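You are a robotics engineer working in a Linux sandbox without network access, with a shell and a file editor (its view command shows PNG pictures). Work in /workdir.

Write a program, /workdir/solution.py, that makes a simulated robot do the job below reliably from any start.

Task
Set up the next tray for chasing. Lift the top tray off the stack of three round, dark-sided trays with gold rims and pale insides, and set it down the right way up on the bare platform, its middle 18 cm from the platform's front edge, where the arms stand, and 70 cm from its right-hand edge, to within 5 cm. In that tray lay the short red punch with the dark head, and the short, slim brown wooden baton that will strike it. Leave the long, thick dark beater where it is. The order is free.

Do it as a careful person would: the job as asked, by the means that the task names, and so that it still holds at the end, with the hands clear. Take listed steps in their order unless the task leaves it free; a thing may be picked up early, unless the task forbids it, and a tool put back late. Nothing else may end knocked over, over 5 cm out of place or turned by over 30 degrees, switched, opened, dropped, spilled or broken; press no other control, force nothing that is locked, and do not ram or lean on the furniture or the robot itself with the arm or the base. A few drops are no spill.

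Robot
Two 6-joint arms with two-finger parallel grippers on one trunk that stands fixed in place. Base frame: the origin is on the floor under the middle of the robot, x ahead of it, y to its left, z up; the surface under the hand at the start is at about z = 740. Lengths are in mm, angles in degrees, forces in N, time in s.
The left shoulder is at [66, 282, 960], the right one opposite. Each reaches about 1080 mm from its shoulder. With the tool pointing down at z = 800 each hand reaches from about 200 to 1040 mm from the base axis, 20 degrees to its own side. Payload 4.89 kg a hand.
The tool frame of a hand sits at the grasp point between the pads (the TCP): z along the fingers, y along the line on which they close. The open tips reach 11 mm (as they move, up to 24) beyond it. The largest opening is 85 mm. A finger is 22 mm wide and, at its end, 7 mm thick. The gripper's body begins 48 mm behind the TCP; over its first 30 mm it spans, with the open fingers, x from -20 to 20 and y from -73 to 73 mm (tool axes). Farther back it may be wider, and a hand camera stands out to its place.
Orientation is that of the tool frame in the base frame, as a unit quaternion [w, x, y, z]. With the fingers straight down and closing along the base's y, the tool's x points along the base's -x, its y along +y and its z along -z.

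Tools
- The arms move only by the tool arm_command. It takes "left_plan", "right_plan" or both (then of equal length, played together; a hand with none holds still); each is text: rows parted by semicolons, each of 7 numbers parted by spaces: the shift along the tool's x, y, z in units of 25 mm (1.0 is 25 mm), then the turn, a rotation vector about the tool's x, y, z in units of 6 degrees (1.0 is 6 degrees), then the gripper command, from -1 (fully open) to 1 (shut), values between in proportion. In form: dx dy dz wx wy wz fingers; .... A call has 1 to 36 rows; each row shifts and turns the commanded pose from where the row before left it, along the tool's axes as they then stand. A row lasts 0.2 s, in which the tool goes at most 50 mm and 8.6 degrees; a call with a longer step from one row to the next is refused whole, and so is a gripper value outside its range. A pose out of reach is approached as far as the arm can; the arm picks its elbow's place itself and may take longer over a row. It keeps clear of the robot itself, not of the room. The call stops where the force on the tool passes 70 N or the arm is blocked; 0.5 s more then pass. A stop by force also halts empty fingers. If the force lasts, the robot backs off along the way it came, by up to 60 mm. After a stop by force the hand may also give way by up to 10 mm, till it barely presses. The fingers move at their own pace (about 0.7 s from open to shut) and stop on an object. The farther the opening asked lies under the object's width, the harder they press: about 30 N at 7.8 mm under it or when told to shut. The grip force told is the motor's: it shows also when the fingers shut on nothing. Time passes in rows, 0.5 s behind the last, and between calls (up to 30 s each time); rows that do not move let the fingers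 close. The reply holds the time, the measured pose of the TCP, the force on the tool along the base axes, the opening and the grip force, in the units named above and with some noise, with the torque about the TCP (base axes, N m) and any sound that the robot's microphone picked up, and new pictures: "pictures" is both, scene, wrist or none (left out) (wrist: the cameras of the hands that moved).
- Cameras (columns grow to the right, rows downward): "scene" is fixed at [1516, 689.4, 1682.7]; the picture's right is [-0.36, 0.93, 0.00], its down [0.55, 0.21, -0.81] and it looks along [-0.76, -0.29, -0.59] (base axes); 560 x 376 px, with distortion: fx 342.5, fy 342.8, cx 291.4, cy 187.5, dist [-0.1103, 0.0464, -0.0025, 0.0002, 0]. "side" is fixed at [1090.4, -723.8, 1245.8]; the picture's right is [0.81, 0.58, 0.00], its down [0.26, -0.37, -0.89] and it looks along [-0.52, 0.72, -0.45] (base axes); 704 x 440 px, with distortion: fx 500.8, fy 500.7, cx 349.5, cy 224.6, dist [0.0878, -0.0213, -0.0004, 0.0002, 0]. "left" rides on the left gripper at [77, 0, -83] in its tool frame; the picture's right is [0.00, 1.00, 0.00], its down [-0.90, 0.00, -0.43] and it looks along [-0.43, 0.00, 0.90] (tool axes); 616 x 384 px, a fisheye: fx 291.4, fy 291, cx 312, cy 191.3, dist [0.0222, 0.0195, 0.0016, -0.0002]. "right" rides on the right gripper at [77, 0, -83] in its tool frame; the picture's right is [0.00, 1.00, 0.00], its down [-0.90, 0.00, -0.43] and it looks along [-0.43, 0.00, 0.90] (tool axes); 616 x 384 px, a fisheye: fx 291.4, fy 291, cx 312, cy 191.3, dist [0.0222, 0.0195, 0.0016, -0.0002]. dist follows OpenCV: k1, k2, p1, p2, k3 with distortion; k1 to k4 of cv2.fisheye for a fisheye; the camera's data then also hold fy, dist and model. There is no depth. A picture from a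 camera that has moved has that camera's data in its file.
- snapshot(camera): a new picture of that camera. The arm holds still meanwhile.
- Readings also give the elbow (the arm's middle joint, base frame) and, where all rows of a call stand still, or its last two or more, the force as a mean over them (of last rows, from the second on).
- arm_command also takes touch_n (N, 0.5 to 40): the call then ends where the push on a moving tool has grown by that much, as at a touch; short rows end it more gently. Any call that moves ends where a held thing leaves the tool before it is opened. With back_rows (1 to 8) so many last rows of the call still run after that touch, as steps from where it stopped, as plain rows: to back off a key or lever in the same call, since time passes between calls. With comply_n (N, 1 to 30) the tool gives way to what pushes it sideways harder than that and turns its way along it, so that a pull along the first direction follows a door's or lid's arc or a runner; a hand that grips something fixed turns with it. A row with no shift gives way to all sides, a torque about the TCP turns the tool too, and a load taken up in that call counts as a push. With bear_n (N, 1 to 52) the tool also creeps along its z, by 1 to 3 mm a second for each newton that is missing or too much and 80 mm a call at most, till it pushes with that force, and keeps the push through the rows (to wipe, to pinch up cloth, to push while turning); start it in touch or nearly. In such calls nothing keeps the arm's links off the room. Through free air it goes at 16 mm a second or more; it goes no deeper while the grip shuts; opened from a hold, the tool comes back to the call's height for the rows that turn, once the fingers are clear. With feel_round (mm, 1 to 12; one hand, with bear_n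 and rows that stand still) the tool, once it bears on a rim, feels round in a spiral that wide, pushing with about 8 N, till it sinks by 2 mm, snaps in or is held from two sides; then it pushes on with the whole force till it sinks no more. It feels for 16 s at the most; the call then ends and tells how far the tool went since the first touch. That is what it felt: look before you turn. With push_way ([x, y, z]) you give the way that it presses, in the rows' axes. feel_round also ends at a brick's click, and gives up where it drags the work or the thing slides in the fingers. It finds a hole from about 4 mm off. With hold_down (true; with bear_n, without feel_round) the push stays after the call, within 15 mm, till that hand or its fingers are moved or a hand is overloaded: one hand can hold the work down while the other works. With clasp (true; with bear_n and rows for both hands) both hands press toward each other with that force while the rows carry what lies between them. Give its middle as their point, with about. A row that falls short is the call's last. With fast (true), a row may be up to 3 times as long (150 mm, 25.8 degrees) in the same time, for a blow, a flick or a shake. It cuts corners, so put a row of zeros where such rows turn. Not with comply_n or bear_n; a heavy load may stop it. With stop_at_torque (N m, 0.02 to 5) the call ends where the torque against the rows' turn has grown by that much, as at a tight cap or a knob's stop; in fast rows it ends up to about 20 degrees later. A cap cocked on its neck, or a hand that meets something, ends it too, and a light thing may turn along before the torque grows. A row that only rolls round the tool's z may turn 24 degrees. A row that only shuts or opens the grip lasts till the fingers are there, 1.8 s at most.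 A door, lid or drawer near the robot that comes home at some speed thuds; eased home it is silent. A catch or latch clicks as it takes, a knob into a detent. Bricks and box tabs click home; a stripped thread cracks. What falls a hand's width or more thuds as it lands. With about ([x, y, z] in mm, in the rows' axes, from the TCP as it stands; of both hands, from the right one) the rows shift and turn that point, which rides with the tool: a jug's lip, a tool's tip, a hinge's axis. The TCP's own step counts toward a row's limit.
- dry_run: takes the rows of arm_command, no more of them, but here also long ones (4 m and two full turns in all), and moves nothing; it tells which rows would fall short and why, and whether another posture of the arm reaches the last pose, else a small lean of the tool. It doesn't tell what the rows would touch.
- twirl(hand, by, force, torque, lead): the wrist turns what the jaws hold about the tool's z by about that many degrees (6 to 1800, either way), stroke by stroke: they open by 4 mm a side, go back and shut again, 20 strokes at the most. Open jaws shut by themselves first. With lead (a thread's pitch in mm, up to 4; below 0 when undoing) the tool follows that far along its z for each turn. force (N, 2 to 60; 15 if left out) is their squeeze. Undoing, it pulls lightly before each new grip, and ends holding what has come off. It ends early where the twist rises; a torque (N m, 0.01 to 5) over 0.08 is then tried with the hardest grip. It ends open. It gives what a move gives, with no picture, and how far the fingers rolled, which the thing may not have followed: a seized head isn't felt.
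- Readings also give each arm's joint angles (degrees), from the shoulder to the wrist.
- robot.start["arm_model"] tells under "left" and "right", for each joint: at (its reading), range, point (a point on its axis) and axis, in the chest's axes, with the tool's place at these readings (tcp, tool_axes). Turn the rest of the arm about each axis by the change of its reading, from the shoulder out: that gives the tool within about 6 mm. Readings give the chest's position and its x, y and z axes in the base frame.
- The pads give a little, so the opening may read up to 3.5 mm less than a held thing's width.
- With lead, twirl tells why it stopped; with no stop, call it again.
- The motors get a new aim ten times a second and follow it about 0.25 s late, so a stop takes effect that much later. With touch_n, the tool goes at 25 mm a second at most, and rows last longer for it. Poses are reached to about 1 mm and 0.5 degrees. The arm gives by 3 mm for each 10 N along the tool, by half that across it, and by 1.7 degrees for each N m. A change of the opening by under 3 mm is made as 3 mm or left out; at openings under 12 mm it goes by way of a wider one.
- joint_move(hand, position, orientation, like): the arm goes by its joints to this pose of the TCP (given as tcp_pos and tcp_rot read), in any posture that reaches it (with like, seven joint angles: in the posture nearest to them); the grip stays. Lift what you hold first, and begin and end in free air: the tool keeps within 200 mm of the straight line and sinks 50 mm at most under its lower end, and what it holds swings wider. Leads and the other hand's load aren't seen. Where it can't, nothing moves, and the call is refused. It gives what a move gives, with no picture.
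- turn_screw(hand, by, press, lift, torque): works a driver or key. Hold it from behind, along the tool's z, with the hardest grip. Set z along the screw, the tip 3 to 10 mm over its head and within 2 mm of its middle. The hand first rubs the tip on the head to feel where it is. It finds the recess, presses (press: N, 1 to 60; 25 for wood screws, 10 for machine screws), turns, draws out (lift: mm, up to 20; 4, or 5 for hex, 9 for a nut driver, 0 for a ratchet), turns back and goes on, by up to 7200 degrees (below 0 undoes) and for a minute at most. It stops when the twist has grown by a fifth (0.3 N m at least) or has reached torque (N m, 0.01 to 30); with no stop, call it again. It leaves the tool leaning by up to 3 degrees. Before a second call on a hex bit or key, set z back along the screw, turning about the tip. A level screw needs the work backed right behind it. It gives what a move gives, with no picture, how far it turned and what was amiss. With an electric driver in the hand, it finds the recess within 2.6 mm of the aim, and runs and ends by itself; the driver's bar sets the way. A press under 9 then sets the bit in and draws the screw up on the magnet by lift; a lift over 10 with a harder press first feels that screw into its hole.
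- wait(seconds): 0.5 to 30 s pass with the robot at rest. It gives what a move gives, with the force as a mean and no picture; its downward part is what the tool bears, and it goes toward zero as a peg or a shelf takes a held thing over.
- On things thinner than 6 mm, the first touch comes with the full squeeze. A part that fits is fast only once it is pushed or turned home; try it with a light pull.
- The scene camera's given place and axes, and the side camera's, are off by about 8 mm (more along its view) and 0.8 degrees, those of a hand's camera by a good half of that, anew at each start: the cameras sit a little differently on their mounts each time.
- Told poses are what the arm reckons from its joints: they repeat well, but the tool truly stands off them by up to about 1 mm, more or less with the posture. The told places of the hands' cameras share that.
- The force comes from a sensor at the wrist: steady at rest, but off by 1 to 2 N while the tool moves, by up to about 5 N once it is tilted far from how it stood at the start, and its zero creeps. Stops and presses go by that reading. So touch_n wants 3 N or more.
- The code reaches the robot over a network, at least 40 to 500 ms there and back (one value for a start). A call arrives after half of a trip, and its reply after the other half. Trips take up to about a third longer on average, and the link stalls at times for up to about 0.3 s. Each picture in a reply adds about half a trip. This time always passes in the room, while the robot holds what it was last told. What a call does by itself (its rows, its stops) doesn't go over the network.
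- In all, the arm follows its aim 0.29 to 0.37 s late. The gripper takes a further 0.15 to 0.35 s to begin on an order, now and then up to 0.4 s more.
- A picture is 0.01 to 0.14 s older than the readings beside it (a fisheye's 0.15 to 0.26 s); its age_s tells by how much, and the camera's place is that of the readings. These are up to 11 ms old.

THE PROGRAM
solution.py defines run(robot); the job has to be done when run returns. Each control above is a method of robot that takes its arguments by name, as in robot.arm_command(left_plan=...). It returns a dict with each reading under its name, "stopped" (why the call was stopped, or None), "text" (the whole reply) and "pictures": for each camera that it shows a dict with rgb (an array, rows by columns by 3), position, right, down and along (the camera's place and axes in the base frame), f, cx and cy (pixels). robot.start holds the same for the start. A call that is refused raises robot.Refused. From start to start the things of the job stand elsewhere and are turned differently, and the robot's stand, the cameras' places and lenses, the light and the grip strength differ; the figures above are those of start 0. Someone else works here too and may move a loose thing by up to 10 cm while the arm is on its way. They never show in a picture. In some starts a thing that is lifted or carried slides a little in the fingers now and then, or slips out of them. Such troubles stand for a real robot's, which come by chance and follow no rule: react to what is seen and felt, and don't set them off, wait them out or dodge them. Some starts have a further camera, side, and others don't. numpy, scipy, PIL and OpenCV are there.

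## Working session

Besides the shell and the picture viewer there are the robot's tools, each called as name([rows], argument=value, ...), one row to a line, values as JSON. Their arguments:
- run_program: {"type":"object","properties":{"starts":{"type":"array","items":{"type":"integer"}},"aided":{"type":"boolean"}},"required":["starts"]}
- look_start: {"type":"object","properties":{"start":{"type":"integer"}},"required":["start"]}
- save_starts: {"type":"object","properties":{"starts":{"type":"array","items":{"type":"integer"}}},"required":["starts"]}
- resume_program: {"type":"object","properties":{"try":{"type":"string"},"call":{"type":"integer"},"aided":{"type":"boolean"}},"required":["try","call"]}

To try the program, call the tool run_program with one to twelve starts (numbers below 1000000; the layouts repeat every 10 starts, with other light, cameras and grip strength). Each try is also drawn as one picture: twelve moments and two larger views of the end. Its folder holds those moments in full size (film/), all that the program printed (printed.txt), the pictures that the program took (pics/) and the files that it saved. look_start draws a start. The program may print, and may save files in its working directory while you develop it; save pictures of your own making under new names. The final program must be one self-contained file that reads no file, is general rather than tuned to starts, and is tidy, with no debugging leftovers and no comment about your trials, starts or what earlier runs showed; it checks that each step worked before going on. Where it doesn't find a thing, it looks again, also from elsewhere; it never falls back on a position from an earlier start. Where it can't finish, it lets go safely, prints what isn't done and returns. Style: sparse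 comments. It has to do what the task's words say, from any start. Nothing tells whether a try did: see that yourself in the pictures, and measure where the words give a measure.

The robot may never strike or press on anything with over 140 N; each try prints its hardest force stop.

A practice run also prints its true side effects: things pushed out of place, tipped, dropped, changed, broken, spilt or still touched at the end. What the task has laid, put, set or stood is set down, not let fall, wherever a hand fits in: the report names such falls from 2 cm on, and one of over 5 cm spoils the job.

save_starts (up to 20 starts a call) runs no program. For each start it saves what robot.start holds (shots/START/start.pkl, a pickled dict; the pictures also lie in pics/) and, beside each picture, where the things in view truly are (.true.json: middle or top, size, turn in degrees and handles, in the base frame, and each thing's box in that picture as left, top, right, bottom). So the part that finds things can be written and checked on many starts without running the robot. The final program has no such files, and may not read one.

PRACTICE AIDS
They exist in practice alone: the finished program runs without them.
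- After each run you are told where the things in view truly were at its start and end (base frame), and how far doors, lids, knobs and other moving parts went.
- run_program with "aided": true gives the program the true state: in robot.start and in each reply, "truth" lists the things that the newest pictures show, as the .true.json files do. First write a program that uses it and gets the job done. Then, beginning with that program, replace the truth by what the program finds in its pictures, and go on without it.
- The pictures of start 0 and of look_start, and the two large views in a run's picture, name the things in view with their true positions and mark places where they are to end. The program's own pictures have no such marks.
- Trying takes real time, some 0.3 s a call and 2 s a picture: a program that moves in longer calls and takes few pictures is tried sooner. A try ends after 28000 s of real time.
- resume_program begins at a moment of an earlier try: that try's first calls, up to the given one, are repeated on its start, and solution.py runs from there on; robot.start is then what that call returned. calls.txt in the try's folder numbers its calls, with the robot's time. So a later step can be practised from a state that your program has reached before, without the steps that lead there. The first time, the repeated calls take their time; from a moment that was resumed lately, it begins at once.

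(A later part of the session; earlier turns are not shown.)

run_program(starts=[88010,88121,88232,88343,88454,88565,88676,88787,88898,88909,456781,654326])

```text
start 88010: the program ran to its end; ended at 155 s after 61 calls; force stops 0; side effects: none; picture: runs/025_start88010/film.png
truly, at the start (base frame, mm): black footed tray middle [796.0, -194.0, 799.0], turned 0.0 degrees; platform front strip top [403.0, 535.0, 740.0], turned -90.0 degrees; short red punch middle [766.0, 78.0, 744.0], turned 66.0 degrees; short wooden baton middle [341.0, 359.0, 751.0], turned -18.0 degrees; dark wooden beater middle [776.0, 211.0, 766.0], turned 35.0 degrees; tarnished brass plate middle [425.0, -380.0, 751.0], turned -90.0 degrees; black footed tray middle [797.0, -192.0, 782.0], turned -45.0 degrees; black footed tray middle [798.0, -190.0, 765.0], turned -90.0 degrees
truly, at the end (base frame, mm): black footed tray middle [451.0, 73.0, 765.0], turned 3.0 degrees; platform front strip top [403.0, 535.0, 740.0], turned -90.0 degrees; short red punch middle [423.0, 11.0, 761.0], turned 66.0 degrees; short wooden baton middle [450.0, 73.0, 768.0], turned -18.0 degrees; tarnished brass plate middle [425.0, -380.0, 751.0], turned -90.0 degrees
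Done: the tray is at its place, with the punch and the baton in it.

start 88121: the program ran to its end; ended at 153 s after 61 calls; force stops 0; side effects: none; picture: runs/025_start88121/film.png
truly, at the start (base frame, mm): black footed tray middle [796.0, -245.0, 799.0], turned 0.0 degrees; platform front strip top [403.0, 485.0, 740.0], turned -90.0 degrees; short red punch middle [766.0, 28.0, 744.0], turned 66.0 degrees; short wooden baton middle [333.0, 463.0, 751.0], turned 121.0 degrees; dark wooden beater middle [776.0, 161.0, 766.0], turned 35.0 degrees; red graver middle [943.0, 438.0, 915.0], turned 53.0 degrees; black footed tray middle [797.0, -242.0, 782.0], turned -45.0 degrees; tarnished brass plate middle [425.0, -430.0, 751.0], turned -90.0 degrees; black footed tray middle [798.0, -240.0, 765.0], turned -90.0 degrees
truly, at the end (base frame, mm): black footed tray middle [449.0, 18.0, 765.0], turned 0.0 degrees; platform front strip top [403.0, 485.0, 740.0], turned -90.0 degrees; short red punch middle [393.0, -15.0, 761.0], turned 30.0 degrees; short wooden baton middle [451.0, 20.0, 768.0], turned 121.0 degrees; tarnished brass plate middle [425.0, -430.0, 751.0], turned -90.0 degrees
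Done: the tray is at its place, with the punch and the baton in it.

start 88232: the program ran to its end; ended at 158 s after 61 calls; force stops 0; side effects: none; picture: runs/025_start88232/film.png
truly, at the start (base frame, mm): black footed tray middle [846.0, -245.0, 799.0], turned 0.0 degrees; platform front strip top [453.0, 485.0, 740.0], turned -90.0 degrees; short red punch middle [816.0, 28.0, 744.0], turned 66.0 degrees; short wooden baton middle [401.0, 281.0, 751.0], turned 48.0 degrees; tarnished brass plate middle [475.0, -430.0, 751.0], turned -90.0 degrees; dark wooden beater middle [826.0, 161.0, 766.0], turned 35.0 degrees; black footed tray middle [847.0, -242.0, 782.0], turned -45.0 degrees; oilstone middle [750.0, -540.0, 757.0], turned 0.0 degrees; black footed tray middle [848.0, -240.0, 765.0], turned -90.0 degrees
truly, at the end (base frame, mm): black footed tray middle [492.0, 17.0, 765.0], turned 1.0 degrees; platform front strip top [453.0, 485.0, 740.0], turned -90.0 degrees; short red punch middle [542.0, -33.0, 761.0], turned 135.0 degrees; short wooden baton middle [493.0, 17.0, 768.0], turned 48.0 degrees; tarnished brass plate middle [475.0, -430.0, 751.0], turned -90.0 degrees
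Done: the tray is at its place, with the punch and the baton in it.

start 88343: the program ran to its end; ended at 153 s after 63 calls; force stops 0; side effects: none; picture: runs/025_start88343/film.png
truly, at the start (base frame, mm): black footed tray middle [796.0, -345.0, 799.0], turned 0.0 degrees; platform front strip top [403.0, 385.0, 740.0], turned -90.0 degrees; short red punch middle [766.0, -72.0, 744.0], turned 66.0 degrees; short wooden baton middle [314.0, 334.0, 751.0], turned -78.0 degrees; tarnished brass plate middle [425.0, -530.0, 751.0], turned -90.0 degrees; dark wooden beater middle [776.0, 61.0, 766.0], turned 35.0 degrees; black footed tray middle [797.0, -342.0, 782.0], turned -45.0 degrees; red graver middle [943.0, 338.0, 915.0], turned 53.0 degrees; black footed tray middle [798.0, -340.0, 765.0], turned -90.0 degrees; oilstone middle [700.0, -640.0, 757.0], turned 0.0 degrees
truly, at the end (base frame, mm): black footed tray middle [449.0, -81.0, 765.0], turned 1.0 degrees; platform front strip top [403.0, 385.0, 740.0], turned -90.0 degrees; short red punch middle [513.0, -63.0, 761.0], turned 15.0 degrees; short wooden baton middle [448.0, -77.0, 768.0], turned -78.0 degrees
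Done: the tray is at its place, with the punch and the baton in it.

start 88454: the program ran to its end; ended at 162 s after 67 calls; force stops 0; side effects: none; picture: runs/025_start88454/film.png
truly, at the start (base frame, mm): black footed tray middle [746.0, -244.0, 799.0], turned 0.0 degrees; platform front strip top [353.0, 485.0, 740.0], turned -90.0 degrees; short red punch middle [716.0, 28.0, 744.0], turned 66.0 degrees; short wooden baton middle [290.0, 319.0, 751.0], turned -95.0 degrees; dark wooden beater middle [726.0, 161.0, 766.0], turned 35.0 degrees; red graver middle [893.0, 438.0, 915.0], turned 53.0 degrees; black footed tray middle [747.0, -242.0, 782.0], turned -45.0 degrees; black footed tray middle [748.0, -240.0, 765.0], turned -90.0 degrees; tarnished brass plate middle [375.0, -430.0, 751.0], turned -90.0 degrees
truly, at the end (base frame, mm): black footed tray middle [399.0, 17.0, 765.0], turned 1.0 degrees; platform front strip top [353.0, 485.0, 740.0], turned -90.0 degrees; short red punch middle [329.0, 16.0, 761.0], turned 0.0 degrees; short wooden baton middle [399.0, 14.0, 768.0], turned -96.0 degrees; tarnished brass plate middle [375.0, -430.0, 751.0], turned -90.0 degrees
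Done: the tray is at its place, with the punch and the baton in it.

start 88565: the program ran to its end; ended at 148 s after 61 calls; force stops 0; side effects: none; picture: runs/025_start88565/film.png
truly, at the start (base frame, mm): black footed tray middle [746.0, -194.0, 799.0], turned 0.0 degrees; platform front strip top [353.0, 535.0, 740.0], turned -90.0 degrees; short red punch middle [716.0, 78.0, 744.0], turned 66.0 degrees; short wooden baton middle [388.0, 338.0, 751.0], turned 134.0 degrees; black footed tray middle [747.0, -192.0, 782.0], turned -45.0 degrees; black footed tray middle [748.0, -190.0, 765.0], turned -90.0 degrees; red graver middle [893.0, 488.0, 915.0], turned 53.0 degrees; dark wooden beater middle [726.0, 211.0, 766.0], turned 35.0 degrees; tarnished brass plate middle [375.0, -380.0, 751.0], turned -90.0 degrees
truly, at the end (base frame, mm): black footed tray middle [398.0, 68.0, 765.0], turned 1.0 degrees; platform front strip top [353.0, 535.0, 740.0], turned -90.0 degrees; short red punch middle [353.0, 21.0, 761.0], turned 45.0 degrees; short wooden baton middle [398.0, 69.0, 768.0], turned 134.0 degrees; tarnished brass plate middle [375.0, -380.0, 751.0], turned -90.0 degrees; oilstone middle [650.0, -490.0, 757.0], turned 0.0 degrees
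Done: the tray is at its place, with the punch and the baton in it.

start 88676: the program ran to its end; ended at 162 s after 61 calls; force stops 0; side effects: none; picture: runs/025_start88676/film.png
truly, at the start (base frame, mm): black footed tray middle [746.0, -244.0, 799.0], turned 0.0 degrees; platform front strip top [353.0, 485.0, 740.0], turned -90.0 degrees; short red punch middle [716.0, 28.0, 744.0], turned 66.0 degrees; short wooden baton middle [409.0, 317.0, 751.0], turned -100.0 degrees; black footed tray middle [747.0, -242.0, 782.0], turned -45.0 degrees; black footed tray middle [748.0, -240.0, 765.0], turned -90.0 degrees; dark wooden beater middle [726.0, 161.0, 766.0], turned 35.0 degrees; oilstone middle [650.0, -540.0, 757.0], turned 0.0 degrees; tarnished brass plate middle [375.0, -430.0, 751.0], turned -90.0 degrees; punch tin middle [830.0, -570.0, 775.0], turned -90.0 degrees
truly, at the end (base frame, mm): black footed tray middle [403.0, 18.0, 765.0], turned 3.0 degrees; platform front strip top [353.0, 485.0, 740.0], turned -90.0 degrees; short red punch middle [472.0, 1.0, 761.0], turned 165.0 degrees; short wooden baton middle [404.0, 19.0, 768.0], turned -100.0 degrees; tarnished brass plate middle [375.0, -430.0, 751.0], turned -90.0 degrees
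Done: the tray is at its place, with the punch and the baton in it.

start 88787: the program ran to its end; ended at 165 s after 61 calls; force stops 0; side effects: none; picture: runs/025_start88787/film.png
truly, at the start (base frame, mm): black footed tray middle [846.0, -244.0, 799.0], turned 0.0 degrees; platform front strip top [453.0, 485.0, 740.0], turned -90.0 degrees; short red punch middle [816.0, 28.0, 744.0], turned 66.0 degrees; short wooden baton middle [471.0, 381.0, 751.0], turned 129.0 degrees; dark wooden beater middle [826.0, 161.0, 766.0], turned 35.0 degrees
truly, at the end (base frame, mm): black footed tray middle [494.0, 19.0, 765.0], turned 3.0 degrees; platform front strip top [453.0, 485.0, 740.0], turned -90.0 degrees; short red punch middle [443.0, -27.0, 761.0], turned 46.0 degrees; short wooden baton middle [492.0, 21.0, 768.0], turned 129.0 degrees; tarnished brass plate middle [475.0, -430.0, 751.0], turned -90.0 degrees
Done: the tray is at its place, with the punch and the baton in it.

start 88898: the program ran to its end; ended at 160 s after 61 calls; force stops 0; side effects: none; picture: runs/025_start88898/film.png
truly, at the start (base frame, mm): black footed tray middle [746.0, -194.0, 799.0], turned 0.0 degrees; platform front strip top [353.0, 535.0, 740.0], turned -90.0 degrees; short red punch middle [716.0, 78.0, 744.0], turned 66.0 degrees; short wooden baton middle [408.0, 361.0, 751.0], turned 92.0 degrees; dark wooden beater middle [726.0, 211.0, 766.0], turned 35.0 degrees; black footed tray middle [747.0, -192.0, 782.0], turned -45.0 degrees; black footed tray middle [748.0, -190.0, 765.0], turned -90.0 degrees; red graver middle [893.0, 488.0, 915.0], turned 53.0 degrees
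truly, at the end (base frame, mm): black footed tray middle [390.0, 67.0, 765.0], turned 4.0 degrees; platform front strip top [353.0, 535.0, 740.0], turned -90.0 degrees; short red punch middle [456.0, 67.0, 761.0], turned 1.0 degrees; short wooden baton middle [389.0, 67.0, 768.0], turned 92.0 degrees; tarnished brass plate middle [375.0, -380.0, 751.0], turned -90.0 degrees; oilstone middle [650.0, -490.0, 757.0], turned 0.0 degrees
Done: the tray is at its place, with the punch and the baton in it.

start 88909: the program ran to its end; ended at 149 s after 62 calls; force stops 0; side effects: none; picture: runs/025_start88909/film.png
truly, at the start (base frame, mm): black footed tray middle [746.0, -244.0, 799.0], turned 0.0 degrees; platform front strip top [353.0, 485.0, 740.0], turned -90.0 degrees; short red punch middle [716.0, 28.0, 744.0], turned 66.0 degrees; short wooden baton middle [325.0, 469.0, 751.0], turned 51.0 degrees; red graver middle [893.0, 438.0, 915.0], turned 53.0 degrees; black footed tray middle [747.0, -242.0, 782.0], turned -45.0 degrees; black footed tray middle [748.0, -240.0, 765.0], turned -90.0 degrees; dark wooden beater middle [726.0, 161.0, 766.0], turned 35.0 degrees; big engraved tray middle [1012.0, 483.0, 936.0], turned -78.0 degrees
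truly, at the end (base frame, mm): black footed tray middle [402.0, 21.0, 765.0], turned 2.0 degrees; platform front strip top [353.0, 485.0, 740.0], turned -90.0 degrees; short red punch middle [452.0, -26.0, 761.0], turned 135.0 degrees; short wooden baton middle [402.0, 21.0, 768.0], turned 51.0 degrees; tarnished brass plate middle [375.0, -430.0, 751.0], turned -90.0 degrees
Done: the tray is at its place, with the punch and the baton in it.

start 456781: the program ran to its end; ended at 160 s after 61 calls; force stops 0; side effects: none; picture: runs/025_start456781/film.png
truly, at the start (base frame, mm): black footed tray middle [796.0, -245.0, 799.0], turned 0.0 degrees; platform front strip top [403.0, 485.0, 740.0], turned -90.0 degrees; short red punch middle [766.0, 28.0, 744.0], turned 66.0 degrees; short wooden baton middle [333.0, 463.0, 751.0], turned 121.0 degrees; dark wooden beater middle [776.0, 161.0, 766.0], turned 35.0 degrees; black footed tray middle [797.0, -242.0, 782.0], turned -45.0 degrees; black footed tray middle [798.0, -240.0, 765.0], turned -90.0 degrees; red graver middle [943.0, 438.0, 915.0], turned 53.0 degrees
truly, at the end (base frame, mm): black footed tray middle [443.0, 18.0, 765.0], turned 3.0 degrees; platform front strip top [403.0, 485.0, 740.0], turned -90.0 degrees; short red punch middle [388.0, -15.0, 761.0], turned 30.0 degrees; short wooden baton middle [444.0, 19.0, 768.0], turned 121.0 degrees; tarnished brass plate middle [425.0, -430.0, 751.0], turned -90.0 degrees
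Done: the tray is at its place, with the punch and the baton in it.

start 654326: the program ran to its end; ended at 173 s after 61 calls; force stops 0; side effects: none; picture: runs/025_start654326/film.png
truly, at the start (base frame, mm): black footed tray middle [746.0, -244.0, 799.0], turned 0.0 degrees; platform front strip top [353.0, 485.0, 740.0], turned -90.0 degrees; short red punch middle [716.0, 28.0, 744.0], turned 66.0 degrees; short wooden baton middle [409.0, 317.0, 751.0], turned -100.0 degrees; red graver middle [893.0, 438.0, 915.0], turned 53.0 degrees; dark wooden beater middle [726.0, 161.0, 766.0], turned 35.0 degrees; black footed tray middle [747.0, -242.0, 782.0], turned -45.0 degrees; black footed tray middle [748.0, -240.0, 765.0], turned -90.0 degrees; big engraved tray middle [1012.0, 483.0, 936.0], turned -78.0 degrees
truly, at the end (base frame, mm): black footed tray middle [394.0, 18.0, 765.0], turned 4.0 degrees; platform front strip top [353.0, 485.0, 740.0], turned -90.0 degrees; short red punch middle [462.0, 1.0, 761.0], turned 165.0 degrees; short wooden baton middle [394.0, 18.0, 768.0], turned -100.0 degrees; tarnished brass plate middle [375.0, -430.0, 751.0], turned -90.0 degrees
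Done: the tray is at its place, with the punch and the baton in it.
```

```bash
cd /workdir && cat runs/02[345]_start*/printed.txt | sort | uniq -c; md5sum solution.py runs/02[345]_start*/solution.py | cut -c1-32 | sort | uniq -c; grep -c "truth\|pickle\|open(" solution.py
```

```text
     36 Done: the tray is at its place, with the punch and the baton in it.
     37 df77b0b48641975332512aa78ad934cb
0
```

View /workdir/runs/025_start88898/film.png

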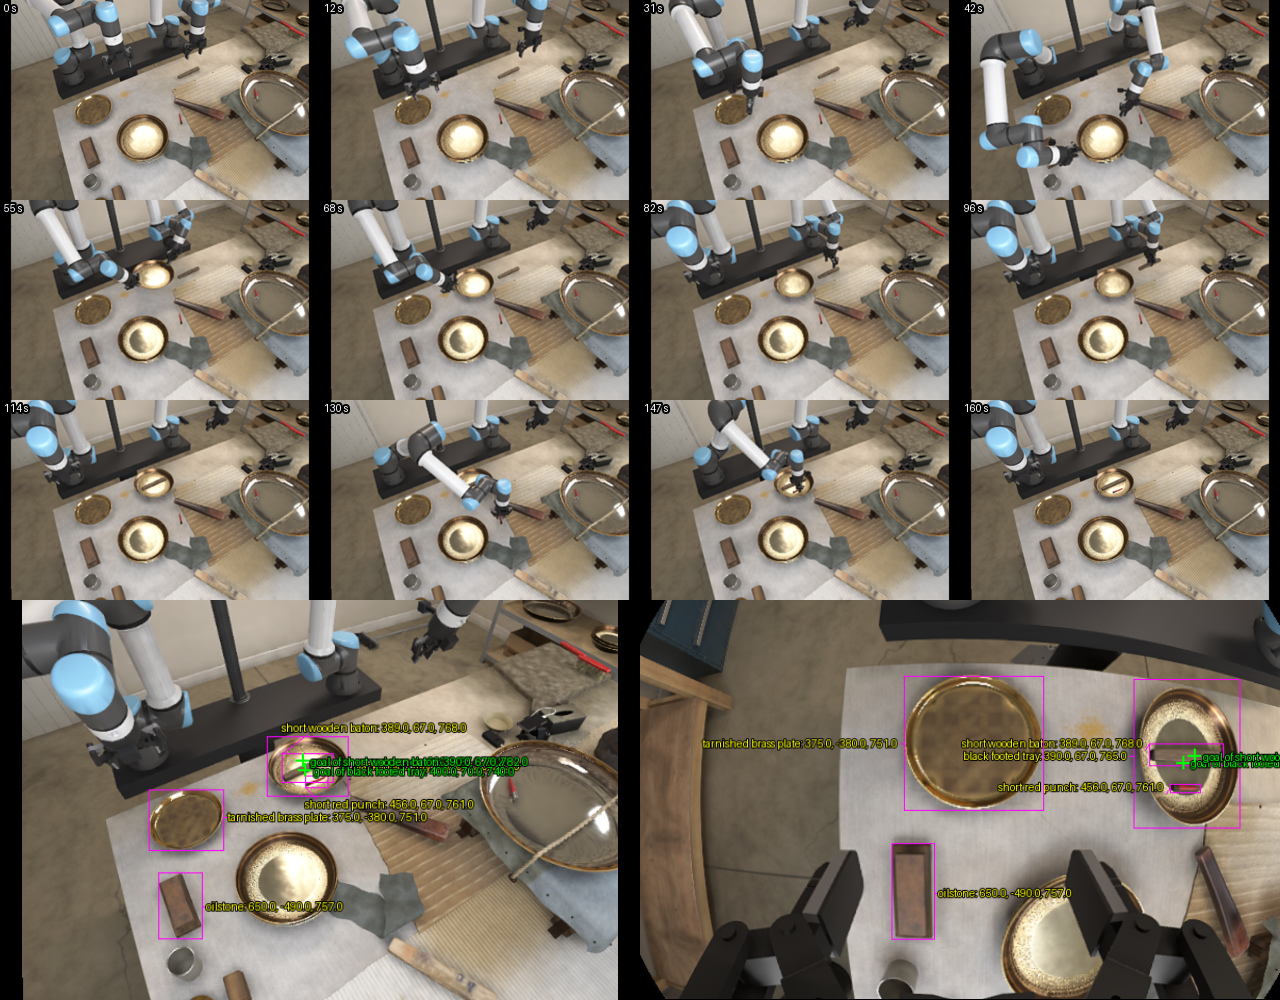

